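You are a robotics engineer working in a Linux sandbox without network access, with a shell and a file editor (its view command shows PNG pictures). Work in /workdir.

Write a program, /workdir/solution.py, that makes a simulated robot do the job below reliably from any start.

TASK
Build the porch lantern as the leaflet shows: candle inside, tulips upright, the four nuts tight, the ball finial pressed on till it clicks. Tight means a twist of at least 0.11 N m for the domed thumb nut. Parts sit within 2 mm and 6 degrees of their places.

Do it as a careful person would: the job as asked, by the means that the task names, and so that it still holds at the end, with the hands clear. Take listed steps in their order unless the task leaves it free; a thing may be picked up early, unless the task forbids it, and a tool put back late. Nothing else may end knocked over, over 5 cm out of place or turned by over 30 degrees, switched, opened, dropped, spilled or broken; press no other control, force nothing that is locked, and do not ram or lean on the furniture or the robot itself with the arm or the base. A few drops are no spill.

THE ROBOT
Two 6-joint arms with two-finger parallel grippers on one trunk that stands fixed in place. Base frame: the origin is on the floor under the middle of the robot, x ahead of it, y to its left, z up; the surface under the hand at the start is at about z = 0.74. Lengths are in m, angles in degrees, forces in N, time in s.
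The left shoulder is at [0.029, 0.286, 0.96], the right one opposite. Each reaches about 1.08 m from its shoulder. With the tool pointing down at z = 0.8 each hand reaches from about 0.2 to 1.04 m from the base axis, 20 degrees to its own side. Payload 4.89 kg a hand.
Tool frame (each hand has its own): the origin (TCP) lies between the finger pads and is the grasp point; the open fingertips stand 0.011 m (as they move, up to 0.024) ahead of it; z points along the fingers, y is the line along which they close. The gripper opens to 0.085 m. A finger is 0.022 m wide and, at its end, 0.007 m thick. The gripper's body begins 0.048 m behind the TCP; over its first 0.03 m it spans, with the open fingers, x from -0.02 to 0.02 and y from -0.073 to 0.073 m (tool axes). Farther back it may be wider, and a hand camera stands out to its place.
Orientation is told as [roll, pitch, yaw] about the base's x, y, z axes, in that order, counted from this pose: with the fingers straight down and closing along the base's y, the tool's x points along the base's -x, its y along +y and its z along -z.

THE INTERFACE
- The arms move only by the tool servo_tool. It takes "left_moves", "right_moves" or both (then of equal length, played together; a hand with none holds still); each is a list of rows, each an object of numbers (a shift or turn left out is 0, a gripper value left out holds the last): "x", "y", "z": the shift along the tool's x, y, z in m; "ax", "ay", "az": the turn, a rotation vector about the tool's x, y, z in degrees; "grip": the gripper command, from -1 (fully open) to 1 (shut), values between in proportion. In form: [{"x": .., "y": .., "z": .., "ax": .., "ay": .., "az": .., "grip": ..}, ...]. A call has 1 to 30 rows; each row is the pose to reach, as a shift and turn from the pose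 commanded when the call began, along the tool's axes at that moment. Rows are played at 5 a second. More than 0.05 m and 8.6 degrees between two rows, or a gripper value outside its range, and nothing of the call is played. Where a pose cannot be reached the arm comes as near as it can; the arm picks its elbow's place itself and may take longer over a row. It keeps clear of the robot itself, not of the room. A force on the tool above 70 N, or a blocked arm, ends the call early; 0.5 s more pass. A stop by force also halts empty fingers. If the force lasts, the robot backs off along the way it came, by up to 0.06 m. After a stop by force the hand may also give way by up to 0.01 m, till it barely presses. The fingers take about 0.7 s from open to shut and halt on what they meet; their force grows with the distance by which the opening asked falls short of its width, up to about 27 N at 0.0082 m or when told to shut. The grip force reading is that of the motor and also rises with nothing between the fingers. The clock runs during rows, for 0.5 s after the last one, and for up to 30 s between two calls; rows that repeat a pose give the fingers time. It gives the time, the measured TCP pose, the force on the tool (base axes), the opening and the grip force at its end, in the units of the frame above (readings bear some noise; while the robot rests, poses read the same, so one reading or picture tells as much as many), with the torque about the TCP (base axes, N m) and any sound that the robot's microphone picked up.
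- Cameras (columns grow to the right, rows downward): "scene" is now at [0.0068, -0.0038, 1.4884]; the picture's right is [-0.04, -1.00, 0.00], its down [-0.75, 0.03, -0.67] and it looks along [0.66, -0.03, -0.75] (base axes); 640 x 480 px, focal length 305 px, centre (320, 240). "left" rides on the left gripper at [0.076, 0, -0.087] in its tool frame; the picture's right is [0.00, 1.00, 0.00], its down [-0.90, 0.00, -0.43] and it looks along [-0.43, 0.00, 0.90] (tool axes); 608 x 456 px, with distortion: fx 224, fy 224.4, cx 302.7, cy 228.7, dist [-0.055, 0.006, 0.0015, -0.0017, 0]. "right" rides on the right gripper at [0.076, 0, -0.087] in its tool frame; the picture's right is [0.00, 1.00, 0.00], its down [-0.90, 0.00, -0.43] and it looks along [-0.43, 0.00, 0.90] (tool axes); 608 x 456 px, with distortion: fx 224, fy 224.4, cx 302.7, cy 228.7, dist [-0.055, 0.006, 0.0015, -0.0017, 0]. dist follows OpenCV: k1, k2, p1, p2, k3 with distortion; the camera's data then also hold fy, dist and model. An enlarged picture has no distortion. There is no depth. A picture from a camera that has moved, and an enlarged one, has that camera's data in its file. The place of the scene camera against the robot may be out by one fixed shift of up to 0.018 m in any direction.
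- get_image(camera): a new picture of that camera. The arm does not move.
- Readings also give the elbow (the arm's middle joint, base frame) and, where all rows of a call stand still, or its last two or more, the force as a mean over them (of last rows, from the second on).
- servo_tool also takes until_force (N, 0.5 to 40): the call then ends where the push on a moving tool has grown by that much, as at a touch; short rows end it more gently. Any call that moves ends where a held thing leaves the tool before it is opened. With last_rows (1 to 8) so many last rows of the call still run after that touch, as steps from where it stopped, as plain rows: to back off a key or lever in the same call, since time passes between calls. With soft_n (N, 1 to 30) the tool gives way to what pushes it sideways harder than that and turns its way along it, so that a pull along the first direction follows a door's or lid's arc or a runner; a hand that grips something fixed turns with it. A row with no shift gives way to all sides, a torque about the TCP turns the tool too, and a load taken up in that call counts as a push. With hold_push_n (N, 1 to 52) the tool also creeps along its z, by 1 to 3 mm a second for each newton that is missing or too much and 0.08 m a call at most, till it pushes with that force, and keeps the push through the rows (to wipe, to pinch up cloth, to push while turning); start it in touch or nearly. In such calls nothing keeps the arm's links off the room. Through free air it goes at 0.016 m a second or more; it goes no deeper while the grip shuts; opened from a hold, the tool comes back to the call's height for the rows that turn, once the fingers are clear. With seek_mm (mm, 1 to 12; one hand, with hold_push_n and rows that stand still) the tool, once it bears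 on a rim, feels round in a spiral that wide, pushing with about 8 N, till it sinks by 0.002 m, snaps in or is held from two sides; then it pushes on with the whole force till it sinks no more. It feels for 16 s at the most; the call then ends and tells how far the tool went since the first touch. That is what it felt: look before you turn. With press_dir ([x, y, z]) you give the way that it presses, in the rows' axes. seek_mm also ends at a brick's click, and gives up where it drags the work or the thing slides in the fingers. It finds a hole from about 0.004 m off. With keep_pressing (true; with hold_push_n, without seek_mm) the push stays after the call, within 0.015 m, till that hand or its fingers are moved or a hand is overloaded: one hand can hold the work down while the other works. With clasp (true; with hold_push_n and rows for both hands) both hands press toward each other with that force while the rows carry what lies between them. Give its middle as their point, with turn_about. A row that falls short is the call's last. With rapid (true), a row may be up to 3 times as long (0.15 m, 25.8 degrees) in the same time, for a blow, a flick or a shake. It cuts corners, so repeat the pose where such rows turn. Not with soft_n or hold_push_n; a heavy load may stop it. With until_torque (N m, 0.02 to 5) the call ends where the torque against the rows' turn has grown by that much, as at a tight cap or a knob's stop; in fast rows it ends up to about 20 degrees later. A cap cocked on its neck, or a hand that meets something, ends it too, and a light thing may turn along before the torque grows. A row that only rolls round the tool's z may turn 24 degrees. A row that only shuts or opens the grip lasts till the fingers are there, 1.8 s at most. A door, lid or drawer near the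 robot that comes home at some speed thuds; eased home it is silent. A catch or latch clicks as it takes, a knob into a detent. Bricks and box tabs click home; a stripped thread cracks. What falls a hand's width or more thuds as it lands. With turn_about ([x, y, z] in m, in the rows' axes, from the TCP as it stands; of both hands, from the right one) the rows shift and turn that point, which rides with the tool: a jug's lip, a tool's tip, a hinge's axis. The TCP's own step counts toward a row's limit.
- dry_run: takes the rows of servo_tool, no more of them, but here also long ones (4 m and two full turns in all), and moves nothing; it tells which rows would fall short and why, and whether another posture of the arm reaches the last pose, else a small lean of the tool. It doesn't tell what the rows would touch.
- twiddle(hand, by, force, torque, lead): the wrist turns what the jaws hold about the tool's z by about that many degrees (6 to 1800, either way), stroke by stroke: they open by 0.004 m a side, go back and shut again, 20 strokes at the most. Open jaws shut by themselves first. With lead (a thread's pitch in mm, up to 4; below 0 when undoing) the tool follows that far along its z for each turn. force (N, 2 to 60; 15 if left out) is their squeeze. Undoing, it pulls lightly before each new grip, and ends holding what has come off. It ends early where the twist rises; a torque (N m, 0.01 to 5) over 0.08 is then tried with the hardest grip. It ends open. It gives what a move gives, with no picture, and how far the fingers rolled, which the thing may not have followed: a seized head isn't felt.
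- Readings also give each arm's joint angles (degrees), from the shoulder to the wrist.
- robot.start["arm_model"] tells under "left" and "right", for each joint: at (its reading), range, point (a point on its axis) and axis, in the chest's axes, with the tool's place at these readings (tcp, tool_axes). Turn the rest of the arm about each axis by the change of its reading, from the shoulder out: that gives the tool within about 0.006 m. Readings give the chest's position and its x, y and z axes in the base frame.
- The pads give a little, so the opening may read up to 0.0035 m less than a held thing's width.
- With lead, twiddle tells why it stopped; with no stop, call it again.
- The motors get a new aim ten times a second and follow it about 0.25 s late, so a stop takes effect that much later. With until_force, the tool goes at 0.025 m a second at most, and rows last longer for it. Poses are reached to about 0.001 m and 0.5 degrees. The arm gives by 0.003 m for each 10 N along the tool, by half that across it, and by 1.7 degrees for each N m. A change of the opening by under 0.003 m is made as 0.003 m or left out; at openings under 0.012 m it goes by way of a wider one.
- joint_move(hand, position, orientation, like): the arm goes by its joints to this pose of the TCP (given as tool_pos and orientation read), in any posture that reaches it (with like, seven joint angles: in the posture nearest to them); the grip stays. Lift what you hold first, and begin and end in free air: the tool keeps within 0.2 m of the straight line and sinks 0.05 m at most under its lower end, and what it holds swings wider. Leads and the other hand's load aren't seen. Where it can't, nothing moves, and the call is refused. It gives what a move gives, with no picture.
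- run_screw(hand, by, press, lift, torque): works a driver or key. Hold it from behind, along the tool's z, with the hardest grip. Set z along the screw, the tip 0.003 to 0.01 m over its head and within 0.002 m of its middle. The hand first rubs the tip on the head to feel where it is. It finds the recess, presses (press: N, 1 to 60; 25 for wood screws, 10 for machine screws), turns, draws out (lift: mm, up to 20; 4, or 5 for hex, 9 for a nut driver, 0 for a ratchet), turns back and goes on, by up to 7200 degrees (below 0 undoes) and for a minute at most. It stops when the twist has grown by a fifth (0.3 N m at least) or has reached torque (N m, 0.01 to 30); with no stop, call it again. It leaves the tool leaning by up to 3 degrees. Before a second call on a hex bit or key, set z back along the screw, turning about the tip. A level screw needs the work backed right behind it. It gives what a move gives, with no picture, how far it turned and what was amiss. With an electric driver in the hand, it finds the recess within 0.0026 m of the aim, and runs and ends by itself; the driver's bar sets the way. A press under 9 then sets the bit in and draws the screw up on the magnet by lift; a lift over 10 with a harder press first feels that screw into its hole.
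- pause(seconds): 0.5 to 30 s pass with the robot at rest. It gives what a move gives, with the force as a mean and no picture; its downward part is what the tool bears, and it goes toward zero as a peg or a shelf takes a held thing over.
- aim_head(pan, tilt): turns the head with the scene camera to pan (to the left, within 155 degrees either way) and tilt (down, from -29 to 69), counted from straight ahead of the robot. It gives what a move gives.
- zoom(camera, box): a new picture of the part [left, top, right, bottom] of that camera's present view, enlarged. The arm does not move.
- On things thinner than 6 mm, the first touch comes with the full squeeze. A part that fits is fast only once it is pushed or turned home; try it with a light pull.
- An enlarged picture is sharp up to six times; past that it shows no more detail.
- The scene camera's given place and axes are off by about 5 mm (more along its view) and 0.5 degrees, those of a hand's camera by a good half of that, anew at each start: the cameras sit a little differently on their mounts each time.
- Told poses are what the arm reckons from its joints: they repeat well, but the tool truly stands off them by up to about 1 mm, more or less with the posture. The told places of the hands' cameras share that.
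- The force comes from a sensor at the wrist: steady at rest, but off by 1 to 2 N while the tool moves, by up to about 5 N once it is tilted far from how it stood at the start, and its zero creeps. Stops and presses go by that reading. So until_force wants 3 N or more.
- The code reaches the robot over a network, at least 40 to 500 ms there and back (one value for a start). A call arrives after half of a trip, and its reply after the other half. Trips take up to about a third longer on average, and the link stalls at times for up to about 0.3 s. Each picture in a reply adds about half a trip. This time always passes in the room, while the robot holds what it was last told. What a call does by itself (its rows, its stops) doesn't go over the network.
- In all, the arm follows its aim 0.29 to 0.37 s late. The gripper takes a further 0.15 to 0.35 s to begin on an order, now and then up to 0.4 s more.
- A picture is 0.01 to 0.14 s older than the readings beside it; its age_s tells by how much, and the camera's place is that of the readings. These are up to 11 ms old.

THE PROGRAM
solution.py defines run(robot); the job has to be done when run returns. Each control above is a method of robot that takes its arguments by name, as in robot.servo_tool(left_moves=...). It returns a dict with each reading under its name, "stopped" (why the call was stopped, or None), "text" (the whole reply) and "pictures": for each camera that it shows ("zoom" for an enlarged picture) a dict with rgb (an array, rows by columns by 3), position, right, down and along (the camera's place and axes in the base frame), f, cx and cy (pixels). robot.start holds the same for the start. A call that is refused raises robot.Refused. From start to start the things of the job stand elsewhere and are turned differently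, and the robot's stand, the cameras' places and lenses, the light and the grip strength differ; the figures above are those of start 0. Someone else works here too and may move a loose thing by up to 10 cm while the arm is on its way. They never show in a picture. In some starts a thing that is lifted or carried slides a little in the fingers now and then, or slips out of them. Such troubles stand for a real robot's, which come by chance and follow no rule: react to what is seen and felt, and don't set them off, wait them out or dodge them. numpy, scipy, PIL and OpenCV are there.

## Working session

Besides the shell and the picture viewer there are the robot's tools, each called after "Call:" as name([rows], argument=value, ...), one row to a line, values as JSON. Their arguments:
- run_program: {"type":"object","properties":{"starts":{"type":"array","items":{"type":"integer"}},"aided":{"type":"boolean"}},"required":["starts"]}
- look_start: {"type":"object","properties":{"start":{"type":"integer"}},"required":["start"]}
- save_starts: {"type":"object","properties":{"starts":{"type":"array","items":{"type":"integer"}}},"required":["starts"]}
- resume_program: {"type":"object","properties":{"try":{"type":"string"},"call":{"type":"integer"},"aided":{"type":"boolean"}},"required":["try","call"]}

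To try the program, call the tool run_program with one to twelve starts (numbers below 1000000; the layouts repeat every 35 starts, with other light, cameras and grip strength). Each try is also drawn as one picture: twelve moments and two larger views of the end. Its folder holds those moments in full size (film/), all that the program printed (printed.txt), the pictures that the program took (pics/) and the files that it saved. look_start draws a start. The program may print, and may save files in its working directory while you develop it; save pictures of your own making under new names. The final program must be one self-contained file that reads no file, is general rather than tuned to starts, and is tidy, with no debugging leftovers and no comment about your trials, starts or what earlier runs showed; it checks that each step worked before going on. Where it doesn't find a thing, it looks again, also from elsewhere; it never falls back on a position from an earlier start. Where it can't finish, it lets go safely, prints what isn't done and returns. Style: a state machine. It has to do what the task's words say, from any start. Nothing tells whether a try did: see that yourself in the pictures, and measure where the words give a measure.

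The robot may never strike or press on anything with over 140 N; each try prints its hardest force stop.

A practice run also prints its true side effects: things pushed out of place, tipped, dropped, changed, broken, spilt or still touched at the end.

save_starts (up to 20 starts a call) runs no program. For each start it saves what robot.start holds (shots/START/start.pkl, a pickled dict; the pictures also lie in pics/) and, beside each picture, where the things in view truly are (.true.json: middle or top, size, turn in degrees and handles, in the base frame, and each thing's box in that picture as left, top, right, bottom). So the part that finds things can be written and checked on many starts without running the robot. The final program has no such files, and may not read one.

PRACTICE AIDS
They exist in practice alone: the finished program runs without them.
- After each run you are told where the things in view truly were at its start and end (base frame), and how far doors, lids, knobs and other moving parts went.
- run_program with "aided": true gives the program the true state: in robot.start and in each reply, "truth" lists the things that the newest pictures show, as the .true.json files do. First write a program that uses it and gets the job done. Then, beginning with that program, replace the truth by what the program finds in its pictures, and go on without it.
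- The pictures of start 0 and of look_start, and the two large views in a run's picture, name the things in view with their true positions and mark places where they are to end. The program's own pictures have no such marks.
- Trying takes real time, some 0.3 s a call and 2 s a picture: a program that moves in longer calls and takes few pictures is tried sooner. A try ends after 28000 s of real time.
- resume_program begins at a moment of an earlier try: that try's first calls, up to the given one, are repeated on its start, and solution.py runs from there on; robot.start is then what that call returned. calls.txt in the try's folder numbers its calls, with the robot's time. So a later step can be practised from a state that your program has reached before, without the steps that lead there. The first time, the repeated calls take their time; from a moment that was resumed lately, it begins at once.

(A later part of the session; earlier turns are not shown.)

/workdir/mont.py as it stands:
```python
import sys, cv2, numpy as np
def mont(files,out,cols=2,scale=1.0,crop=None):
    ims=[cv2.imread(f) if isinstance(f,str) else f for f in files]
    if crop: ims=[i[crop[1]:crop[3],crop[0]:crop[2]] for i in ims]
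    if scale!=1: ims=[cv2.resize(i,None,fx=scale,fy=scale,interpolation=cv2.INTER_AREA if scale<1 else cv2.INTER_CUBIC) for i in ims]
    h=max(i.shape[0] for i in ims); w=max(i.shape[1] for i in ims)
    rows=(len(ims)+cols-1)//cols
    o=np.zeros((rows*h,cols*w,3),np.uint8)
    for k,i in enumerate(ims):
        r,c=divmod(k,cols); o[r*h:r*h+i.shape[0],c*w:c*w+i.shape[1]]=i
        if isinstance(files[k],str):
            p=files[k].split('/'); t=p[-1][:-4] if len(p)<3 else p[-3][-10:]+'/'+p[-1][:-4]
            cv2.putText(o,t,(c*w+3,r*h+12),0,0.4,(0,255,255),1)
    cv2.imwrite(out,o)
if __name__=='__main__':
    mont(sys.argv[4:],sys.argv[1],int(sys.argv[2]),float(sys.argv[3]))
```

Call:
run_program(starts=[38,44,21,24,22,23,16,14,11,10], aided=true)

```text
start 38: the program ran to its end; ended at 2103 s after 663 calls; force stops 0; side effects: none; picture: runs/030_start38/film.png
truly, at the start (base frame, m): lantern base middle [0.474, 0.073, 0.828], turned -89.0 degrees; candle holder middle [0.353, -0.24, 0.758], turned -170.0 degrees; battery candle middle [0.3, -0.056, 0.78], turned 12.0 degrees; grooved corner post middle [0.432, 0.192, 0.809], turned -89.0 degrees; tulip panel middle [0.411, -0.088, 0.807], turned -89.0 degrees; grooved corner post middle [0.512, 0.193, 0.809], turned -89.0 degrees; tulip panel middle [0.456, -0.088, 0.807], turned -89.0 degrees; grooved corner post middle [0.431, 0.252, 0.809], turned 1.0 degrees; tulip panel middle [0.501, -0.087, 0.807], turned -89.0 degrees; grooved corner post middle [0.511, 0.253, 0.809], turned 1.0 degrees; tulip panel middle [0.545, -0.086, 0.807], turned -89.0 degrees; lantern top frame middle [0.505, 0.368, 0.766], turned -89.0 degrees; lantern roof middle [0.537, -0.247, 0.78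], turned 166.0 degrees; domed thumb nut middle [0.296, 0.088, 0.756], turned -94.0 degrees; domed thumb nut middle [0.299, 0.261, 0.756], turned 58.0 degrees; domed thumb nut middle [0.613, 0.308, 0.748], turned 91.0 degrees
truly, at the end (base frame, m): lantern base middle [0.474, 0.072, 0.828], turned -89.0 degrees; candle holder middle [0.473, 0.073, 0.776], turned -175.0 degrees; battery candle middle [0.473, 0.072, 0.801], turned -17.0 degrees; grooved corner post middle [0.523, 0.123, 0.827], turned -180.0 degrees; tulip panel middle [0.524, 0.073, 0.828], turned -89.0 degrees; grooved corner post middle [0.423, 0.122, 0.827], turned -89.0 degrees; tulip panel middle [0.474, 0.022, 0.828], turned -179.0 degrees; grooved corner post middle [0.524, 0.023, 0.827], turned 91.0 degrees; tulip panel middle [0.474, 0.123, 0.828], turned -179.0 degrees; grooved corner post middle [0.424, 0.022, 0.827], turned 0.0 degrees; tulip panel middle [0.424, 0.072, 0.828], turned -89.0 degrees; lantern top frame middle [0.474, 0.072, 0.892], turned -89.0 degrees; lantern roof middle [0.474, 0.073, 0.92], turned -179.0 degrees; domed thumb nut middle [0.424, 0.022, 0.907], turned 89.0 degrees; domed thumb nut middle [0.523, 0.123, 0.907], turned -76.0 degrees; domed thumb nut middle [0.423, 0.122, 0.907], turned -31.0 degrees
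set_down: the left arm stopped in row 16 (left hand): the held thing left the tool; the commanded pose is now the measured one
lift: the left arm stopped in row 4 (left hand): the held thing left the tool; the commanded pose is now the measured one
set_down: the left arm stopped in row 13 (left hand): the held thing left the tool; the commanded pose is now the measured one
the lantern is built

start 44: the program ran to its end; ended at 2196 s after 688 calls; force stops 0; side effects: none; picture: runs/030_start44/film.png
truly, at the start (base frame, m): lantern base middle [0.485, 0.11, 0.828], turned -90.0 degrees; candle holder middle [0.452, -0.224, 0.758], turned 76.0 degrees; battery candle middle [0.333, 0.168, 0.78], turned 16.0 degrees; grooved corner post middle [0.445, 0.23, 0.809], turned -90.0 degrees; tulip panel middle [0.42, -0.05, 0.807], turned -90.0 degrees; grooved corner post middle [0.525, 0.23, 0.809], turned -90.0 degrees; tulip panel middle [0.465, -0.05, 0.807], turned -90.0 degrees; grooved corner post middle [0.445, 0.29, 0.809], turned 0.0 degrees; tulip panel middle [0.51, -0.05, 0.807], turned -90.0 degrees; grooved corner post middle [0.525, 0.29, 0.809], turned 0.0 degrees; tulip panel middle [0.555, -0.05, 0.807], turned -90.0 degrees; lantern top frame middle [0.52, 0.405, 0.766], turned -90.0 degrees; lantern roof middle [0.567, -0.25, 0.78], turned -40.0 degrees; domed thumb nut middle [0.568, 0.227, 0.756], turned -33.0 degrees; domed thumb nut middle [0.308, 0.093, 0.756], turned -57.0 degrees; domed thumb nut middle [0.593, 0.266, 0.756], turned -13.0 degrees
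truly, at the end (base frame, m): lantern base middle [0.487, 0.109, 0.828], turned -89.0 degrees; candle holder middle [0.487, 0.109, 0.776], turned 77.0 degrees; battery candle middle [0.488, 0.109, 0.801], turned 18.0 degrees; grooved corner post middle [0.537, 0.16, 0.827], turned -179.0 degrees; tulip panel middle [0.538, 0.11, 0.828], turned -89.0 degrees; grooved corner post middle [0.439, 0.058, 0.827], turned 1.0 degrees; tulip panel middle [0.489, 0.059, 0.828], turned -179.0 degrees; grooved corner post middle [0.539, 0.06, 0.827], turned 91.0 degrees; tulip panel middle [0.487, 0.159, 0.828], turned -179.0 degrees; grooved corner post middle [0.437, 0.158, 0.827], turned -89.0 degrees; tulip panel middle [0.438, 0.108, 0.828], turned -89.0 degrees; lantern top frame middle [0.487, 0.109, 0.892], turned -88.0 degrees; lantern roof middle [0.488, 0.109, 0.92], turned 2.0 degrees; domed thumb nut middle [0.538, 0.06, 0.907], turned -73.0 degrees; domed thumb nut middle [0.438, 0.058, 0.907], turned -135.0 degrees; domed thumb nut middle [0.436, 0.158, 0.907], turned 45.0 degrees
locate: no way to take the nut
carry: the right arm stopped in row 5 (right hand): the held thing left the tool; the commanded pose is now the measured one
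locate: the nut is not where it was
carry: the left arm stopped in row 11 (left hand): the held thing left the tool; the commanded pose is now the measured one
the lantern is built

start 21: the program ran to its end; ended at 2148 s after 620 calls; force stops 0; side effects: none; picture: runs/030_start21/film.png
truly, at the start (base frame, m): lantern base middle [0.634, -0.063, 0.828], turned 88.0 degrees; candle holder middle [0.476, -0.401, 0.758], turned -159.0 degrees; battery candle middle [0.41, -0.241, 0.78], turned 180.0 degrees; grooved corner post middle [0.544, 0.072, 0.809], turned -90.0 degrees; tulip panel middle [0.517, -0.208, 0.807], turned -90.0 degrees; grooved corner post middle [0.624, 0.072, 0.809], turned -90.0 degrees; tulip panel middle [0.562, -0.208, 0.807], turned -90.0 degrees; grooved corner post middle [0.544, 0.132, 0.809], turned 0.0 degrees; tulip panel middle [0.607, -0.208, 0.807], turned -90.0 degrees; grooved corner post middle [0.624, 0.132, 0.809], turned 0.0 degrees; tulip panel middle [0.651, -0.209, 0.807], turned -90.0 degrees; lantern top frame middle [0.62, 0.247, 0.766], turned -90.0 degrees; lantern roof middle [0.668, -0.377, 0.78], turned 64.0 degrees; domed thumb nut middle [0.513, 0.285, 0.756], turned 20.0 degrees; domed thumb nut middle [0.667, 0.052, 0.756], turned 63.0 degrees; domed thumb nut middle [0.378, -0.128, 0.747], turned -170.0 degrees
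truly, at the end (base frame, m): lantern base middle [0.632, -0.064, 0.828], turned 87.0 degrees; battery candle middle [0.631, -0.064, 0.801], turned -168.0 degrees; grooved corner post middle [0.684, -0.017, 0.827], turned 177.0 degrees; tulip panel middle [0.682, -0.067, 0.828], turned -93.0 degrees; grooved corner post middle [0.584, -0.012, 0.827], turned -93.0 degrees; tulip panel middle [0.634, -0.014, 0.828], turned 177.0 degrees; grooved corner post middle [0.679, -0.117, 0.827], turned 87.0 degrees; tulip panel middle [0.629, -0.114, 0.828], turned 177.0 degrees; grooved corner post middle [0.579, -0.111, 0.827], turned -3.0 degrees; tulip panel middle [0.581, -0.062, 0.828], turned -93.0 degrees; lantern top frame middle [0.631, -0.064, 0.892], turned -93.0 degrees; lantern roof middle [0.632, -0.063, 0.92], turned 87.0 degrees; domed thumb nut middle [0.679, -0.116, 0.907], turned -76.0 degrees; domed thumb nut middle [0.684, -0.017, 0.907], turned 21.0 degrees; domed thumb nut middle [0.579, -0.111, 0.907], turned -35.0 degrees; domed thumb nut middle [0.584, -0.011, 0.907], turned -48.0 degrees
the lantern is built

start 24: the program ran to its end; ended at 1978 s after 599 calls; force stops 0; side effects: none; picture: runs/030_start24/film.png
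truly, at the start (base frame, m): lantern base middle [0.442, 0.038, 0.828], turned -112.0 degrees; candle holder middle [0.382, -0.331, 0.758], turned 179.0 degrees; battery candle middle [0.304, -0.153, 0.78], turned 139.0 degrees; grooved corner post middle [0.447, 0.159, 0.809], turned -91.0 degrees; tulip panel middle [0.416, -0.121, 0.807], turned -91.0 degrees; grooved corner post middle [0.527, 0.157, 0.809], turned -91.0 degrees; tulip panel middle [0.461, -0.122, 0.807], turned -91.0 degrees; grooved corner post middle [0.448, 0.219, 0.809], turned -1.0 degrees; tulip panel middle [0.506, -0.123, 0.807], turned -91.0 degrees; grooved corner post middle [0.528, 0.217, 0.809], turned -1.0 degrees; tulip panel middle [0.551, -0.124, 0.807], turned -91.0 degrees; lantern top frame middle [0.526, 0.332, 0.766], turned -91.0 degrees; lantern roof middle [0.57, -0.321, 0.78], turned -151.0 degrees; domed thumb nut middle [0.322, -0.026, 0.756], turned 27.0 degrees; domed thumb nut middle [0.334, 0.332, 0.756], turned 46.0 degrees; domed thumb nut middle [0.319, 0.205, 0.756], turned -159.0 degrees
truly, at the end (base frame, m): lantern base middle [0.441, 0.039, 0.828], turned -112.0 degrees; grooved corner post middle [0.507, 0.066, 0.827], turned 159.0 degrees; tulip panel middle [0.488, 0.02, 0.828], turned -112.0 degrees; grooved corner post middle [0.414, 0.103, 0.827], turned -111.0 degrees; tulip panel middle [0.461, 0.085, 0.828], turned 158.0 degrees; grooved corner post middle [0.469, -0.027, 0.827], turned 66.0 degrees; tulip panel middle [0.423, -0.007, 0.828], turned 158.0 degrees; grooved corner post middle [0.377, 0.011, 0.827], turned -22.0 degrees; tulip panel middle [0.395, 0.057, 0.828], turned -112.0 degrees; lantern top frame middle [0.441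, 0.039, 0.892], turned -112.0 degrees; lantern roof middle [0.441, 0.039, 0.92], turned -112.0 degrees; domed thumb nut middle [0.506, 0.066, 0.907], turned -83.0 degrees; domed thumb nut middle [0.414, 0.104, 0.907], turned -66.0 degrees; domed thumb nut middle [0.376, 0.011, 0.907], turned -67.0 degrees; domed thumb nut middle [0.469, -0.027, 0.907], turned -38.0 degrees; ball finial middle [0.441, 0.039, 0.958], turned -112.0 degrees
the lantern is built

start 22: the program ran to its end; ended at 1993 s after 606 calls; force stops 0; side effects: none; picture: runs/030_start22/film.png
truly, at the start (base frame, m): lantern base middle [0.554, -0.05, 0.828], turned 180.0 degrees; candle holder middle [0.497, -0.33, 0.758], turned 162.0 degrees; battery candle middle [0.42, 0.026, 0.776], turned 110.0 degrees; grooved corner post middle [0.595, 0.08, 0.809], turned -90.0 degrees; tulip panel middle [0.57, -0.2, 0.807], turned -90.0 degrees; grooved corner post middle [0.675, 0.08, 0.809], turned -90.0 degrees; tulip panel middle [0.615, -0.2, 0.807], turned -90.0 degrees; grooved corner post middle [0.595, 0.14, 0.809], turned 0.0 degrees; tulip panel middle [0.66, -0.2, 0.807], turned -90.0 degrees; grooved corner post middle [0.675, 0.14, 0.809], turned 0.0 degrees; tulip panel middle [0.705, -0.2, 0.807], turned -90.0 degrees; lantern top frame middle [0.67, 0.255, 0.766], turned -90.0 degrees; lantern roof middle [0.758, -0.362, 0.779], turned -41.0 degrees; domed thumb nut middle [0.538, -0.245, 0.756], turned -53.0 degrees; domed thumb nut middle [0.669, 0.018, 0.756], turned 45.0 degrees; domed thumb nut middle [0.548, 0.136, 0.756], turned 80.0 degrees
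truly, at the end (base frame, m): lantern base middle [0.552, -0.051, 0.828], turned 179.0 degrees; candle holder middle [0.552, -0.051, 0.776], turned 177.0 degrees; battery candle middle [0.552, -0.052, 0.801], turned 125.0 degrees; grooved corner post middle [0.603, -0.002, 0.827], turned 179.0 degrees; tulip panel middle [0.603, -0.053, 0.828], turned -91.0 degrees; grooved corner post middle [0.503, -0.001, 0.827], turned -91.0 degrees; tulip panel middle [0.554, -0.002, 0.828], turned 179.0 degrees; grooved corner post middle [0.602, -0.102, 0.827], turned 89.0 degrees; tulip panel middle [0.552, -0.102, 0.828], turned 179.0 degrees; grooved corner post middle [0.501, -0.101, 0.827], turned -1.0 degrees; tulip panel middle [0.502, -0.051, 0.828], turned -91.0 degrees; lantern top frame middle [0.552, -0.052, 0.892], turned -91.0 degrees; lantern roof middle [0.552, -0.052, 0.92], turned -1.0 degrees; domed thumb nut middle [0.501, -0.101, 0.907], turned -32.0 degrees; domed thumb nut middle [0.503, -0.001, 0.907], turned -46.0 degrees; domed thumb nut middle [0.603, -0.002, 0.907], turned -45.0 degrees
the lantern is built

start 23: the program ran to its end; ended at 2151 s after 667 calls; force stops 0; side effects: none; picture: runs/030_start23/film.png
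truly, at the start (base frame, m): lantern base middle [0.361, 0.052, 0.828], turned -80.0 degrees; candle holder middle [0.438, -0.264, 0.758], turned -22.0 degrees; battery candle middle [0.25, -0.213, 0.78], turned -90.0 degrees; grooved corner post middle [0.395, 0.18, 0.809], turned -90.0 degrees; tulip panel middle [0.37, -0.1, 0.807], turned -90.0 degrees; grooved corner post middle [0.475, 0.18, 0.809], turned -90.0 degrees; tulip panel middle [0.415, -0.1, 0.807], turned -90.0 degrees; grooved corner post middle [0.395, 0.24, 0.809], turned 0.0 degrees; tulip panel middle [0.46, -0.1, 0.807], turned -90.0 degrees; grooved corner post middle [0.475, 0.24, 0.809], turned 0.0 degrees; tulip panel middle [0.505, -0.1, 0.807], turned -90.0 degrees; lantern top frame middle [0.47, 0.355, 0.766], turned -90.0 degrees; lantern roof middle [0.526, -0.315, 0.78], turned -169.0 degrees; domed thumb nut middle [0.247, 0.15, 0.756], turned -40.0 degrees; domed thumb nut middle [0.298, 0.266, 0.756], turned -23.0 degrees; domed thumb nut middle [0.361, 0.417, 0.756], turned -131.0 degrees
truly, at the end (base frame, m): lantern base middle [0.36, 0.059, 0.828], turned -83.0 degrees; grooved corner post middle [0.305, 0.103, 0.827], turned -83.0 degrees; tulip panel middle [0.366, 0.01, 0.828], turned -173.0 degrees; grooved corner post middle [0.416, 0.016, 0.827], turned 96.0 degrees; tulip panel middle [0.354, 0.11, 0.828], turned -173.0 degrees; grooved corner post middle [0.317, 0.004, 0.827], turned 7.0 degrees; tulip panel middle [0.311, 0.054, 0.828], turned -83.0 degrees; lantern top frame middle [0.36, 0.06, 0.892], turned -83.0 degrees; lantern roof middle [0.36, 0.059, 0.92], turned -83.0 degrees; domed thumb nut middle [0.403, 0.115, 0.907], turned 30.0 degrees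; domed thumb nut middle [0.416, 0.016, 0.907], turned -38.0 degrees; domed thumb nut middle [0.317, 0.003, 0.907], turned -68.0 degrees; domed thumb nut middle [0.304, 0.103, 0.907], turned -158.0 degrees; ball finial middle [0.36, 0.059, 0.958], turned 172.0 degrees; folded red t-shirt middle [0.58, 0.586, 0.771], turned -89.0 degrees; blue t-shirt middle [0.614, -0.483, 0.772], its own corners (two of the hem, then the upper outer ends) [[0.61, -0.404, 0.741], [0.619, -0.476, 0.741], [0.516, -0.532, 0.741], [0.691, -0.428, 0.741]], the middle of its top edge [0.592, -0.567, 0.745], 20% lying open
locate: the nut is not where it was
the lantern is built

start 16: the program ran to its end; ended at 659 s after 257 calls; force stops 0; side effects: none; picture: runs/030_start16/film.png
truly, at the start (base frame, m): lantern base middle [0.452, 0.073, 0.828], turned 148.0 degrees; candle holder middle [0.43, -0.316, 0.755], turned -112.0 degrees; battery candle middle [0.278, -0.214, 0.78], turned -10.0 degrees; grooved corner post middle [0.384, 0.192, 0.809], turned -88.0 degrees; tulip panel middle [0.369, -0.089, 0.807], turned -88.0 degrees; grooved corner post middle [0.464, 0.195, 0.809], turned -88.0 degrees; tulip panel middle [0.414, -0.087, 0.807], turned -88.0 degrees; grooved corner post middle [0.382, 0.252, 0.809], turned 2.0 degrees; tulip panel middle [0.459, -0.086, 0.807], turned -88.0 degrees; grooved corner post middle [0.462, 0.255, 0.809], turned 2.0 degrees; tulip panel middle [0.504, -0.084, 0.807], turned -88.0 degrees; lantern top frame middle [0.453, 0.37, 0.766], turned -88.0 degrees; lantern roof middle [0.511, -0.284, 0.78], turned 91.0 degrees; domed thumb nut middle [0.314, -0.151, 0.756], turned -94.0 degrees; domed thumb nut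 middle [0.521, 0.235, 0.756], turned 22.0 degrees; domed thumb nut middle [0.329, 0.254, 0.756], turned -157.0 degrees
truly, at the end (base frame, m): lantern base middle [0.452, 0.073, 0.828], turned 148.0 degrees; candle holder middle [0.451, 0.073, 0.776], turned -55.0 degrees; battery candle middle [0.334, -0.235, 0.78], turned 2.0 degrees; grooved corner post middle [0.384, 0.192, 0.809], turned -88.0 degrees; tulip panel middle [0.369, -0.089, 0.807], turned -88.0 degrees; grooved corner post middle [0.464, 0.195, 0.809], turned -88.0 degrees; tulip panel middle [0.414, -0.087, 0.807], turned -88.0 degrees; grooved corner post middle [0.382, 0.252, 0.809], turned 2.0 degrees; tulip panel middle [0.459, -0.086, 0.807], turned -88.0 degrees; grooved corner post middle [0.462, 0.255, 0.809], turned 2.0 degrees; tulip panel middle [0.504, -0.084, 0.807], turned -88.0 degrees; lantern top frame middle [0.453, 0.37, 0.766], turned -88.0 degrees; lantern roof middle [0.511, -0.284, 0.78], turned 91.0 degrees; domed thumb nut middle [0.314, -0.151, 0.756], turned -94.0 degrees; domed thumb nut middle [0.521, 0.235, 0.756], turned 22.0 degrees; domed thumb nut middle [0.329, 0.254, 0.756], turned -157.0 degrees
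locate: the candle is not where it was
choose: no way to take a candle
locate: the candle is not where it was
locate: the candle is not where it was
locate: the candle is not where it was
locate: the candle is not where it was
locate: the candle is not where it was
locate: the candle is not where it was
locate: the candle is not where it was
locate: the candle is not where it was
locate: the candle is not where it was
locate: the candle is not where it was
locate: the candle is not where it was
not done: candle, post, post, post, post, panel, panel, panel, panel, frame, nut, nut, nut, nut, roof, finial

start 14: the program ran to its end; ended at 2062 s after 684 calls; force stops 0; side effects: none; picture: runs/030_start14/film.png
truly, at the start (base frame, m): lantern base middle [0.427, -0.018, 0.828], turned -100.0 degrees; candle holder middle [0.501, -0.364, 0.758], turned 162.0 degrees; battery candle middle [0.563, -0.266, 0.78], turned 10.0 degrees; grooved corner post middle [0.488, 0.112, 0.809], turned -89.0 degrees; tulip panel middle [0.467, -0.168, 0.807], turned -89.0 degrees; grooved corner post middle [0.568, 0.113, 0.809], turned -89.0 degrees; tulip panel middle [0.512, -0.167, 0.807], turned -89.0 degrees; grooved corner post middle [0.487, 0.172, 0.809], turned 1.0 degrees; tulip panel middle [0.557, -0.167, 0.807], turned -89.0 degrees; grooved corner post middle [0.567, 0.173, 0.809], turned 1.0 degrees; tulip panel middle [0.602, -0.166, 0.807], turned -89.0 degrees; lantern top frame middle [0.56, 0.288, 0.766], turned -89.0 degrees; lantern roof middle [0.389, -0.323, 0.78], turned -126.0 degrees; domed thumb nut middle [0.335, 0.152, 0.756], turned -120.0 degrees; domed thumb nut middle [0.463, 0.286, 0.756], turned -44.0 degrees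; domed thumb nut middle [0.653, 0.254, 0.748], turned -148.0 degrees
truly, at the end (base frame, m): lantern base middle [0.425, -0.018, 0.828], turned -101.0 degrees; battery candle middle [0.426, -0.019, 0.801], turned 74.0 degrees; grooved corner post middle [0.484, 0.02, 0.827], turned 168.0 degrees; tulip panel middle [0.475, -0.029, 0.828], turned -101.0 degrees; grooved corner post middle [0.386, 0.04, 0.827], turned -101.0 degrees; tulip panel middle [0.435, 0.031, 0.828], turned 169.0 degrees; grooved corner post middle [0.465, -0.077, 0.827], turned 78.0 degrees; tulip panel middle [0.415, -0.067, 0.828], turned 169.0 degrees; grooved corner post middle [0.367, -0.058, 0.827], turned -12.0 degrees; tulip panel middle [0.376, -0.009, 0.828], turned -101.0 degrees; lantern top frame middle [0.425, -0.018, 0.892], turned -101.0 degrees; lantern roof middle [0.425, -0.018, 0.92], turned -101.0 degrees; domed thumb nut middle [0.386, 0.04, 0.907], turned -10.0 degrees; domed thumb nut middle [0.484, 0.021, 0.907], turned -24.0 degrees; domed thumb nut middle [0.367, -0.058, 0.907], turned -88.0 degrees; domed thumb nut middle [0.465, -0.077, 0.907], turned -86.0 degrees
grasp: the fingers missed the nut
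the lantern is built

start 11: the program ran to its end; ended at 1853 s after 587 calls; force stops 0; side effects: none; picture: runs/030_start11/film.png
truly, at the start (base frame, m): lantern base middle [0.713, 0.027, 0.828], turned -162.0 degrees; candle holder middle [0.641, -0.241, 0.758], turned 27.0 degrees; battery candle middle [0.564, 0.057, 0.78], turned 64.0 degrees; grooved corner post middle [0.689, 0.16, 0.809], turned -91.0 degrees; tulip panel middle [0.661, -0.119, 0.807], turned -91.0 degrees; grooved corner post middle [0.769, 0.159, 0.809], turned -91.0 degrees; tulip panel middle [0.706, -0.12, 0.807], turned -91.0 degrees; grooved corner post middle [0.69, 0.22, 0.809], turned -1.0 degrees; tulip panel middle [0.751, -0.12, 0.807], turned -91.0 degrees; grooved corner post middle [0.77, 0.219, 0.809], turned -1.0 degrees; tulip panel middle [0.796, -0.121, 0.807], turned -91.0 degrees; lantern top frame middle [0.766, 0.334, 0.766], turned -91.0 degrees; lantern roof middle [0.848, -0.331, 0.779], turned 1.0 degrees; domed thumb nut middle [0.614, -0.191, 0.756], turned -94.0 degrees; domed thumb nut middle [0.638, 0.215, 0.756], turned 37.0 degrees; domed thumb nut middle [0.545, 0.176, 0.756], turned 140.0 degrees
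truly, at the end (base frame, m): lantern base middle [0.712, 0.027, 0.828], turned -162.0 degrees; candle holder middle [0.712, 0.027, 0.776], turned 61.0 degrees; battery candle middle [0.712, 0.027, 0.801], turned 98.0 degrees; grooved corner post middle [0.744, 0.09, 0.827], turned -162.0 degrees; tulip panel middle [0.76, 0.042, 0.828], turned -72.0 degrees; grooved corner post middle [0.649, 0.059, 0.827], turned -70.0 degrees; tulip panel middle [0.727, -0.021, 0.828], turned -162.0 degrees; grooved corner post middle [0.775, -0.005, 0.827], turned 109.0 degrees; tulip panel middle [0.696, 0.075, 0.828], turned -162.0 degrees; grooved corner post middle [0.68, -0.036, 0.827], turned 18.0 degrees; tulip panel middle [0.665, 0.011, 0.828], turned -72.0 degrees; lantern top frame middle [0.712, 0.027, 0.892], turned -72.0 degrees; lantern roof middle [0.712, 0.027, 0.92], turned 18.0 degrees; domed thumb nut middle [0.649, 0.059, 0.907], turned 31.0 degrees; domed thumb nut middle [0.744, 0.09, 0.907], turned -11.0 degrees; domed thumb nut middle [0.775, -0.005, 0.907], turned -25.0 degrees
the lantern is built

start 10: the program ran to its end; ended at 2590 s after 760 calls; force stops 0; side effects: none; picture: runs/030_start10/film.png
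truly, at the start (base frame, m): lantern base middle [0.412, -0.035, 0.828], turned -14.0 degrees; candle holder middle [0.335, -0.349, 0.758], turned 148.0 degrees; battery candle middle [0.249, -0.107, 0.78], turned -71.0 degrees; grooved corner post middle [0.394, 0.069, 0.809], turned -91.0 degrees; tulip panel middle [0.364, -0.211, 0.807], turned -91.0 degrees; grooved corner post middle [0.474, 0.067, 0.809], turned -91.0 degrees; tulip panel middle [0.409, -0.211, 0.807], turned -91.0 degrees; grooved corner post middle [0.395, 0.129, 0.809], turned -1.0 degrees; tulip panel middle [0.454, -0.212, 0.807], turned -91.0 degrees; grooved corner post middle [0.475, 0.127, 0.809], turned -1.0 degrees; tulip panel middle [0.499, -0.213, 0.807], turned -91.0 degrees; lantern top frame middle [0.473, 0.242, 0.766], turned -91.0 degrees; lantern roof middle [0.551, -0.424, 0.779], turned 135.0 degrees; domed thumb nut middle [0.298, 0.2, 0.756], turned -85.0 degrees; domed thumb nut middle [0.257, 0.084, 0.756], turned -16.0 degrees; domed thumb nut middle [0.35, 0.27, 0.756], turned -172.0 degrees
truly, at the end (base frame, m): lantern base middle [0.413, -0.034, 0.828], turned -14.0 degrees; grooved corner post middle [0.475, 0.003, 0.827], turned 166.0 degrees; tulip panel middle [0.463, -0.046, 0.828], turned -104.0 degrees; grooved corner post middle [0.353, -0.07, 0.827], turned -14.0 degrees; tulip panel middle [0.426, 0.015, 0.828], turned 166.0 degrees; grooved corner post middle [0.45, -0.094, 0.827], turned 76.0 degrees; tulip panel middle [0.401, -0.081, 0.828], turned 166.0 degrees; grooved corner post middle [0.378, 0.027, 0.827], turned -104.0 degrees; tulip panel middle [0.366, -0.021, 0.828], turned -104.0 degrees; lantern top frame middle [0.413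, -0.033, 0.892], turned -104.0 degrees; lantern roof middle [0.413, -0.033, 0.92], turned 166.0 degrees; domed thumb nut middle [0.352, -0.07, 0.907], turned -80.0 degrees; domed thumb nut middle [0.377, 0.027, 0.907], turned 29.0 degrees; domed thumb nut middle [0.474, 0.002, 0.907], turned -26.0 degrees; domed thumb nut middle [0.449, -0.095, 0.907], turned -45.0 degrees; ball finial middle [0.413, -0.033, 0.958], turned -4.0 degrees
grasp: the fingers missed the nut
the nut is gone from [257.  84. 757.]
locate: the nut has shifted
locate: the nut has shifted
locate: the nut has shifted
locate: the nut has shifted
locate: the nut has shifted
locate: the nut has shifted
locate: the nut has shifted
the lantern is built
```

```bash
cd /workdir; grep -v "verify\|EXTRA" runs/030_start16/log.txt | sed -n '38,120p' | cut -c1-150
```

```text
 [65 t=162 k9] insert holder right
  . lower True 0.3 [0.1 0.  0.2] [ 0.03 -0.01  0.02]
 [66 t=165 k9] release holder right
 [68 t=168 k9] check holder right
  . lantern [ 0.33 -0.1   0.02  0.   -0.01 -0.01] 0.9 0.9 207
  . fitted holder [ 0.66  0.24 -1.48 -0.31  0.62 -0.  ] 0.69 0.95 80 0.69 0.73
# fitted a holder
 [69 t=168 k11] choose holder right
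 [69 t=168 k11] locate candle right
  . measure candle [ 278.01 -213.06  746.77    0.03    0.01   -0.  ] 0.78 0.31 107
# locate: the candle is not where it was
 [71 t=175 k12] recover candle right
 [71 t=175 k12] choose candle 
 [71 t=175 k12] hunt candle 
 [75 t=184 k12] choose candle 
 [75 t=184 k12] hunt candle 
  . lantern [ 0.53 -0.23  0.33  0.   -0.01  0.04] 0.78 0.84 1313
 [95 t=228 k20] choose candle 
 [95 t=228 k20] hunt candle 
  . lantern [-0.22 -0.02  0.08  0.   -0.   -0.02] 0.8 0.84 1160
 [115 t=286 k28] choose candle 
 [115 t=286 k28] hunt candle 
  . lantern [ 0.44 -0.24  0.16 -0.   -0.01 -0.01] 0.81 0.85 1139
  . found a candle [640.5 356.7 758.1] tilt 97.04 merit 0.59
 [135 t=346 k44] choose candle 
# choose: no way to take a candle
 [135 t=346 k44] recover candle 
 [135 t=346 k44] choose candle 
 [135 t=346 k44] hunt candle 
 [139 t=361 k44] choose candle 
 [139 t=361 k44] hunt candle 
  . lantern [-0.34  0.34  0.08 -0.   -0.01 -0.02] 0.8 0.82 1526
  . found a candle [ 277.5 -212.5  778.8] tilt 0.01 merit 0.57
 [159 t=408 k60] choose candle 
 [159 t=408 k60] locate candle right
  . measure candle [ 277.78 -213.24  746.77    0.03    0.01   -0.  ] 0.78 0.33 107
  . plan fit [   0.      0.     44.89 -180.      0.   -165.  ] [ 277.79 -213.26  791.67  179.97   -0.   -165.  ] 15.29
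  . measure candle [ 278.76 -213.94  746.74   -0.      0.     -0.  ] 0.1 0.01 106
# locate: the candle is not where it was
 [165 t=432 k62] recover candle right
 [166 t=435 k62] choose candle 
 [166 t=435 k62] hunt candle 
  . found a candle [ 336.  -233.9  778.7] tilt 0.02 merit 0.46
 [170 t=443 k64] choose candle 
 [170 t=443 k64] locate candle right
  . measure candle [ 334.54 -234.08  746.77   -0.04   -0.    179.85] 0.83 0.35 106
  . plan fit [  0.     0.    44.89 180.     0.    15.  ] [ 334.54 -234.11  791.66  179.97    0.01 -165.15] 15.11
  . measure candle [ 334.85 -233.6   746.86   -0.01   -0.02  179.85] 0.78 0.27 106
# locate: the candle is not where it was
 [174 t=454 k66] recover candle right
 [175 t=457 k66] choose candle 
 [175 t=457 k66] hunt candle 
  . found a candle [ 335.4 -233.7  778.8] tilt 0.0 merit 0.45
 [179 t=465 k68] choose candle 
 [179 t=465 k68] locate candle right
  . measure candle [ 334.7  -234.14  746.76   -0.03    0.   -179.89] 0.84 0.34 106
  . plan fit [  0.     0.    44.89 180.     0.    15.  ] [ 334.7  -234.16  791.66  179.97    0.01 -164.89] 15.1
  . measure candle [ 334.75 -233.92  746.87   -0.01   -0.02 -179.89] 0.77 0.26 106
# locate: the candle is not where it was
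 [183 t=476 k70] recover candle right
 [184 t=479 k70] choose candle 
 [184 t=479 k70] hunt candle 
  . found a candle [ 335.3 -233.9  778.8] tilt 0.0 merit 0.46
 [188 t=487 k72] choose candle 
 [188 t=487 k72] locate candle right
  . measure candle [ 334.85 -233.81  746.77   -0.03   -0.    179.95] 0.83 0.36 106
  . plan fit [  0.     0.    44.89 180.     0.    15.  ] [ 334.85 -233.83  791.66  179.97    0.01 -165.05] 15.1
  . measure candle [ 334.91 -233.79  746.86   -0.01   -0.02  179.95] 0.78 0.26 106
# locate: the candle is not where it was
 [192 t=498 k74] recover candle right
 [193 t=501 k74] choose candle 
 [193 t=501 k74] hunt candle 
  . found a candle [ 335.5 -233.8  778.7] tilt 0.0 merit 0.47
 [197 t=509 k76] choose candle 
 [197 t=509 k76] locate candle right
  . measure candle [ 334.96 -234.01  746.77   -0.03    0.    179.97] 0.83 0.35 106
  . plan fit [  0.     0.    44.89 180.     0.    15.  ] [ 334.96 -234.03  791.66  179.97    0.01 -165.03] 15.1
  . measure candle [ 334.86 -233.65  746.86   -0.01   -0.02  179.97] 0.78 0.25 106
# locate: the candle is not where it was
 [201 t=520 k78] recover candle right
 [202 t=523 k78] choose candle 
 [202 t=523 k78] hunt candle 
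  . found a candle [ 335.3 -233.5  778.8] tilt 0.0 merit 0.46
```

```bash
cd /workdir; n=$(grep -n "fingers missed the nut" runs/030_start10/log.txt | head -1 | cut -d: -f1); sed -n "$((n-12)),\$p" runs/030_start10/log.txt | grep -v "verify\|EXTRA" | head -100 | cut -c1-170
```

```text
 [347 t=1018 k107] release nut left
 [348 t=1020 k107] check nut left
  . lantern [ 0.07 -0.21 -0.02  0.01  0.    0.09] 0.78 0.8 362
  . fitted nut [ 0.25 -0.37  0.1  -0.18 -0.23  0.  ] 0.82 1.0 92 0.82 0.83
# fitted a nut
 [349 t=1020 k109] choose nut left
 [349 t=1020 k109] locate nut left
  . measure nut [259.45  93.58 757.03 180.    89.99  74.2 ] 0.87 1.0 71
  . plan stage [-19.25   0.    24.03 180.   -55.    -0.  ] [ 252.91   70.46  776.27  180.     35.01 -105.8 ] -85.56
  . measure nut [ 259.81   93.47  756.74   -0.     89.99 -106.31] 0.81 1.0 163
 [353 t=1031 k111] grasp nut left
  . grasp 21.9 0.0 16.2 [-0.9  1.5 -1.5] [-0.31 -0.49 -0.04 -0.33 -0.31  0.24]
# grasp: the fingers missed the nut
 [357 t=1042 k111] recover nut left
# the nut is gone from [257.  84. 757.]
 [361 t=1054 k111] choose nut 
 [361 t=1054 k111] hunt nut 
  . lantern [ 0.53 -0.14  0.    0.    0.   -0.05] 0.79 0.74 531
  . found a nut [312.8  59.3 757. ] tilt 89.99 merit 0.78
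 [366 t=1068 k115] choose nut 
 [366 t=1068 k115] locate nut left
  . measure nut [ 347.3   132.51  757.03    0.     89.98 -109.35] 0.86 1.0 79
  . plan stage [-17.44   0.    10.    -0.    90.     0.  ] [343.99 123.08 774.47 180.     0.02  70.65] -102.62
  . measure nut [ 347.25  132.54  756.97   -0.     89.98 -109.12] 0.85 0.99 165
 [371 t=1089 k117] grasp nut left
  . grasp 29.7 14.7 16.2 [-0.1 -0.3  0.3] [ 0.32 -0.3   0.02 -0.    0.02 -0.22]
 [375 t=1100 k117] lift nut left
  . held SLID [-0.83 -0.42  0.9  -0.    0.5  -0.02] 0.89 0.77 38 0.83 0.89
 [377 t=1102 k118] set_down nut left
  . held  [-0.05 -0.35  0.06  0.    0.04  0.03] 0.85 0.93 38 0.85 0.88
  . down -0.34 [ 0.4 -0.3 -0.4]
 [381 t=1113 k119] leave nut left
 [383 t=1117 k119] choose nut left
 [383 t=1117 k119] locate nut left
  . measure nut [346.59 286.82 757.04   0.    90.   -29.17] 0.85 0.98 85
  . plan stage [-19.23   0.    24.03 180.   -55.    -0.  ] [367.57 275.11 776.27 180.    35.   -29.17] -84.79
  . measure nut [346.83 286.78 756.58  -0.    89.99 -29.63] 0.81 0.98 177
 [388 t=1131 k121] grasp nut left
  . grasp 29.9 14.7 16.2 [-1.2 -0.8  0.5] [ 0.27 -0.06 -0.53 -0.04  0.29  0.22]
 [392 t=1142 k121] lift nut left
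  . held  [ 0.12 -0.16 -0.07  0.03  0.11  0.04] 0.87 0.88 54 0.87 0.89
 [394 t=1144 k122] set_down nut left
  . held  [ 0.1  -0.14 -0.06  0.03  0.18  0.04] 0.89 0.78 54 0.89 0.9
  . down 0.2 [-0.7 -0.8  1.6]
 [399 t=1159 k123] leave nut left
 [401 t=1164 k123] choose nut left
 [401 t=1164 k123] locate nut left
  . measure nut [ 353.73  279.57  748.94   -0.01   -0.   -179.99] 0.77 0.95 85
  . plan fit [  0.     0.    27.44 180.     0.    -0.  ] [ 353.73  279.56  776.38  179.99   -0.   -179.99] 13.77
  . measure nut [ 353.72  279.22  749.07   -0.      0.01 -179.99] 0.77 0.97 177
 [405 t=1178 k125] grasp nut left
  . grasp 29.2 14.7 16.2 [-0.2 -0.7  0.5] [ 0.02 -0.32  0.61  0.1  -0.09  0.01]
 [410 t=1190 k125] lift nut left
  . held  [-0.2  -0.48 -0.12  0.04 -0.29  0.  ] 0.78 0.88 46 0.78 0.8
 [412 t=1192 k126] carry nut left
 [413 t=1198 k126] align nut left
  . held  [-0.12 -0.48 -0.07  0.02 -0.42  0.  ] 0.81 0.89 45 0.81 0.82
  . lantern [-0.57  0.42 -0.11  0.    0.01 -0.02] 0.73 0.69 517
  . align 0.73 0.26 39.8
 [416 t=1202 k129] insert nut left
  . lower True 4.7 [ 0.2 -0.9  1. ] [-0.02  0.01  0.02]
 [417 t=1205 k129] run_down nut left
  . twiddle 1800 0.13 1050.0 7 None
  . twiddle 1800 0.13 900.0 6 None
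  . twiddle 1800 0.13 203.0 4 the twist at the wrist rose to the torque asked for
 [420 t=1368 k129] release nut left
 [422 t=1371 k129] check nut left
  . lantern [-0.05 -0.58  0.02  0.01 -0.    0.03] 0.7 0.75 486
  . fitted nut [ 0.37  0.14  0.29 -0.09  0.44 -0.  ] 0.79 1.0 92 0.79 0.78
 [423 t=1371 k131] tighten nut left
  . lantern [-0.1  -0.18 -0.1   0.    0.    0.03] 0.66 0.77 483
  . twiddle 30 0.15 1.0 2 the twist at the wrist rose to the torque asked for
  . strain 30.0 0.01 [0.14 0.19]
  . unloaded 0.01
# the nut stands 0.18 N m
 [433 t=1401 k132] release nut left
 [434 t=1403 k132] check nut left
  . lantern [-0.1  -0.19  0.04 -0.    0.   -0.06] 0.71 0.78 464
  . fitted nut [ 0.35 -0.01  0.34  0.11  0.33  0.  ] 0.85 1.0 92 0.85 0.85
# fitted a nut
 [435 t=1403 k134] choose nut left
 [435 t=1403 k134] locate nut left
  . measure nut [306.01  66.15 757.02   0.    89.98 -46.44] 0.79 1.0 79
  . plan stage [-19.38   0.     4.81   0.    75.     0.  ] [309.32  62.67 776.4  180.    15.02 133.56] -109.11
  . measure nut [305.86  66.15 756.95   0.    90.   -46.16] 0.77 0.96 161
 [439 t=1415 k136] grasp nut left
  . grasp 30.0 14.7 16.2 [ 0.4 -0.8 -0.1] [-0.5  -0.04  0.58 -0.06 -0.2   0.13]
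 [443 t=1426 k136] lift nut left
  . held  [-0.1  -0.18  0.12  0.01  0.24  0.05] 0.82 0.79 32 0.82 0.86
 [445 t=1428 k137] set_down nut left
  . held  [ 0.02 -0.17  0.08  0.01  0.05  0.04] 0.88 0.87 32 0.88 0.9
  . down -0.28 [ 0.2 -1.4  0.6]
 [449 t=1440 k138] leave nut left
 [451 t=1444 k138] choose nut left
 [451 t=1444 k138] locate nut left
  . measure nut [ 281.03   66.95  757.04 -180.     90.     59.94] 0.92 1.0 69
  . plan stage [-19.23   0.    24.03 180.   -55.    -0.  ] [ 268.99   46.15  776.27  180.     35.   -120.06] -85.69
  . measure nut [ 281.17   66.81  756.66   -0.     89.99 -119.86] 0.85 1.0 161
 [455 t=1457 k140] grasp nut left
  . grasp 29.9 14.7 16.2 [-1.   1.2 -1.1] [-0.6   0.23  0.17 -0.39 -0.21 -0.13]
```

```bash
cd /workdir; n=$(grep -n "has shifted" runs/030_start10/log.txt | head -1 | cut -d: -f1); sed -n "$((n-22)),\$p" runs/030_start10/log.txt | grep -v "verify\|EXTRA" | head -90 | cut -c1-170; python3 mont.py tmp/m.png 4 0.5 runs/030_start16/k011_candle.jpg runs/030_start16/k064_candle.jpg runs/030_start16/k065_candle.jpg runs/030_start16/k063_candle.jpg
```

```text
 [502 t=1726 k151] release nut left
 [503 t=1728 k151] check nut left
  . lantern [ 0.03  0.39  0.03 -0.   -0.01 -0.32] 0.82 0.86 365
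  . fitted nut [-0.5   0.12  0.5  -0.23  0.06  0.  ] 0.83 0.98 93 0.83 0.83
# fitted a nut
 [504 t=1728 k153] choose nut left
 [504 t=1728 k153] locate nut right
  . measure nut [ 308.02  200.6   757.04 -180.     90.      4.01] 0.9 1.0 84
  . plan stage [-17.44   0.    10.   180.   -90.     0.  ] [ 298.04  199.91  774.48  180.      0.   -175.99] -114.96
  . measure nut [ 308.    200.55  757.02   -0.     90.   -175.82] 0.84 1.0 172
 [511 t=1752 k155] grasp nut right
  . grasp 30.3 14.7 16.2 [0.  0.5 0.5] [-0.45 -0.26 -0.14 -0.4  -0.   -0.02]
 [515 t=1763 k155] lift nut right
  . held  [ 0.16 -0.01  0.28  0.    0.43  0.01] 0.83 0.83 43 0.83 0.88
 [517 t=1765 k156] set_down nut right
  . held SLID [-0.97 -0.03  1.61  0.    1.32 -0.01] 0.85 0.91 43 0.79 0.85
  . down -1.32 [0.6 0.1 0.9]
 [521 t=1776 k157] leave nut right
 [523 t=1780 k157] choose nut right
 [523 t=1780 k157] locate nut left
  . plan stage [-19.23   0.    24.03 180.   -55.    -0.  ] [ 287.21  180.93  776.27  180.     35.   -120.  ] -84.32
  . measure nut [ 291.68  187.37  757.04  180.     90.   -119.83] 0.87 1.0 70
# locate: the nut has shifted
 [528 t=1800 k158] recover nut left
  . lantern [ 0.31 -0.11  0.   -0.   -0.    0.34] 0.78 0.71 309
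 [531 t=1811 k159] choose nut 
 [531 t=1811 k159] locate nut left
  . plan stage [-20.47   0.    22.19 180.   -62.    -0.  ] [299.82 204.78 777.43 176.65  28.05  59.59] -87.43
  . measure nut [ 299.4   201.93  757.01 -180.     89.99   60.1 ] 0.81 0.92 74
# locate: the nut has shifted
 [534 t=1821 k160] recover nut left
  . lantern [-0.18 -0.16  0.01 -0.   -0.    0.09] 0.77 0.7 313
 [537 t=1831 k161] choose nut 
 [537 t=1831 k161] locate nut right
  . measure nut [ 298.17  202.01  756.98    0.     90.   -119.34] 0.88 1.0 68
  . plan stage [-17.44   0.    10.   180.   -90.     0.  ] [ 293.27  193.29  774.42 -180.     -0.   -119.34] -114.37
  . measure nut [ 298.28  201.8   756.81   -0.     89.99 -119.66] 0.77 1.0 157
 [543 t=1851 k163] grasp nut right
  . grasp 29.5 14.7 16.2 [0.2 0.5 0.1] [ 0.24  0.01 -0.05  0.    0.19 -0.36]
 [547 t=1861 k163] lift nut right
  . held  [ 0.02  0.07  0.18 -0.    0.45 -0.04] 0.8 0.88 43 0.8 0.86
 [549 t=1863 k164] set_down nut right
  . held  [-0.    0.09  0.17 -0.    0.5  -0.03] 0.79 0.91 43 0.79 0.84
  . down -0.62 [-0.2  0.4  0.9]
 [553 t=1872 k165] leave nut right
 [555 t=1876 k165] choose nut right
 [555 t=1876 k165] locate nut left
  . plan stage [-19.23   0.    24.03 180.   -55.    -0.  ] [ 287.21  180.93  776.27  180.     35.   -120.  ] -84.32
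  . measure nut [ 291.9   187.46  757.03 -180.     89.99 -120.35] 0.86 1.0 70
# locate: the nut has shifted
 [560 t=1896 k166] recover nut left
  . lantern [ 0.16  0.14  0.   -0.   -0.   -0.02] 0.77 0.71 313
 [564 t=1911 k167] choose nut 
 [564 t=1911 k167] locate nut left
  . plan stage [-20.19   0.    22.19 180.   -62.    -0.  ] [ 301.87  204.09  777.16 -177.91   28.08   61.34] -87.42
  . measure nut [299.86 202.13 757.   180.    90.    60.07] 0.79 0.92 74
# locate: the nut has shifted
 [567 t=1920 k168] recover nut left
  . lantern [-0.06 -0.15  0.   -0.   -0.   -0.01] 0.78 0.71 314
 [570 t=1931 k169] choose nut 
 [570 t=1931 k169] locate nut left
  . plan stage [ -15.76   11.5    10.3   -90.      0.   -148.59] [ 293.4   193.97  776.45 -180.    -18.    150.07] -191.69
  . measure nut [ 299.53  201.5   757.03   -0.     90.   -120.1 ] 0.94 1.0 63
 [574 t=1944 k170] grasp nut left
  . grasp 29.7 20.8 20.6 [-0.2 -2.   0.8] [-0.44  0.09 -0.17 -0.22  0.2  -0.57]
 [578 t=1954 k170] draw nut left
 [579 t=1957 k170] leave nut left
 [581 t=1961 k170] choose nut left
 [581 t=1961 k170] locate nut left
  . plan stage [-19.27   0.    24.03 180.   -55.    -0.  ] [ 312.62  206.05  776.27  180.     35.   -119.93] -84.28
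  . measure nut [ 316.85  213.3   757.04 -180.     90.   -120.19] 0.86 0.99 70
# locate: the nut has shifted
 [584 t=1969 k171] recover nut left
 [587 t=1981 k171] choose nut 
 [587 t=1981 k171] locate nut left
  . plan stage [-20.6    0.    22.19 180.   -62.    -0.  ] [ 327.57  229.45  777.57 -176.     27.97   63.21] -87.52
  . measure nut [ 325.04  227.67  756.98 -180.     89.99   59.89] 0.8 0.92 74
# locate: the nut has shifted
 [590 t=1990 k172] recover nut left
 [593 t=2001 k172] choose nut 
 [593 t=2001 k172] locate nut right
  . measure nut [ 323.71  227.56  756.99   -0.     90.   -119.45] 0.88 1.0 68
  . plan stage [-17.44   0.    10.   180.   -90.     0.  ] [ 318.79  218.85  774.43 -180.     -0.   -119.45] -115.84
  . measure nut [ 324.07  227.22  756.76   -0.     89.99 -119.99] 0.73 1.0 157
 [599 t=2020 k174] grasp nut right
  . grasp 30.2 14.7 16.2 [0.2 0.4 0.6] [-0.1  -0.09  0.4   0.3  -0.21  0.11]
 [603 t=2031 k174] lift nut right
  . held  [-0.07 -0.06  0.14  0.    0.45 -0.02] 0.79 0.89 43 0.79 0.85
 [605 t=2033 k175] set_down nut right
  . held  [-0.07 -0.04  0.15  0.    0.46 -0.01] 0.79 0.91 43 0.79 0.84
```

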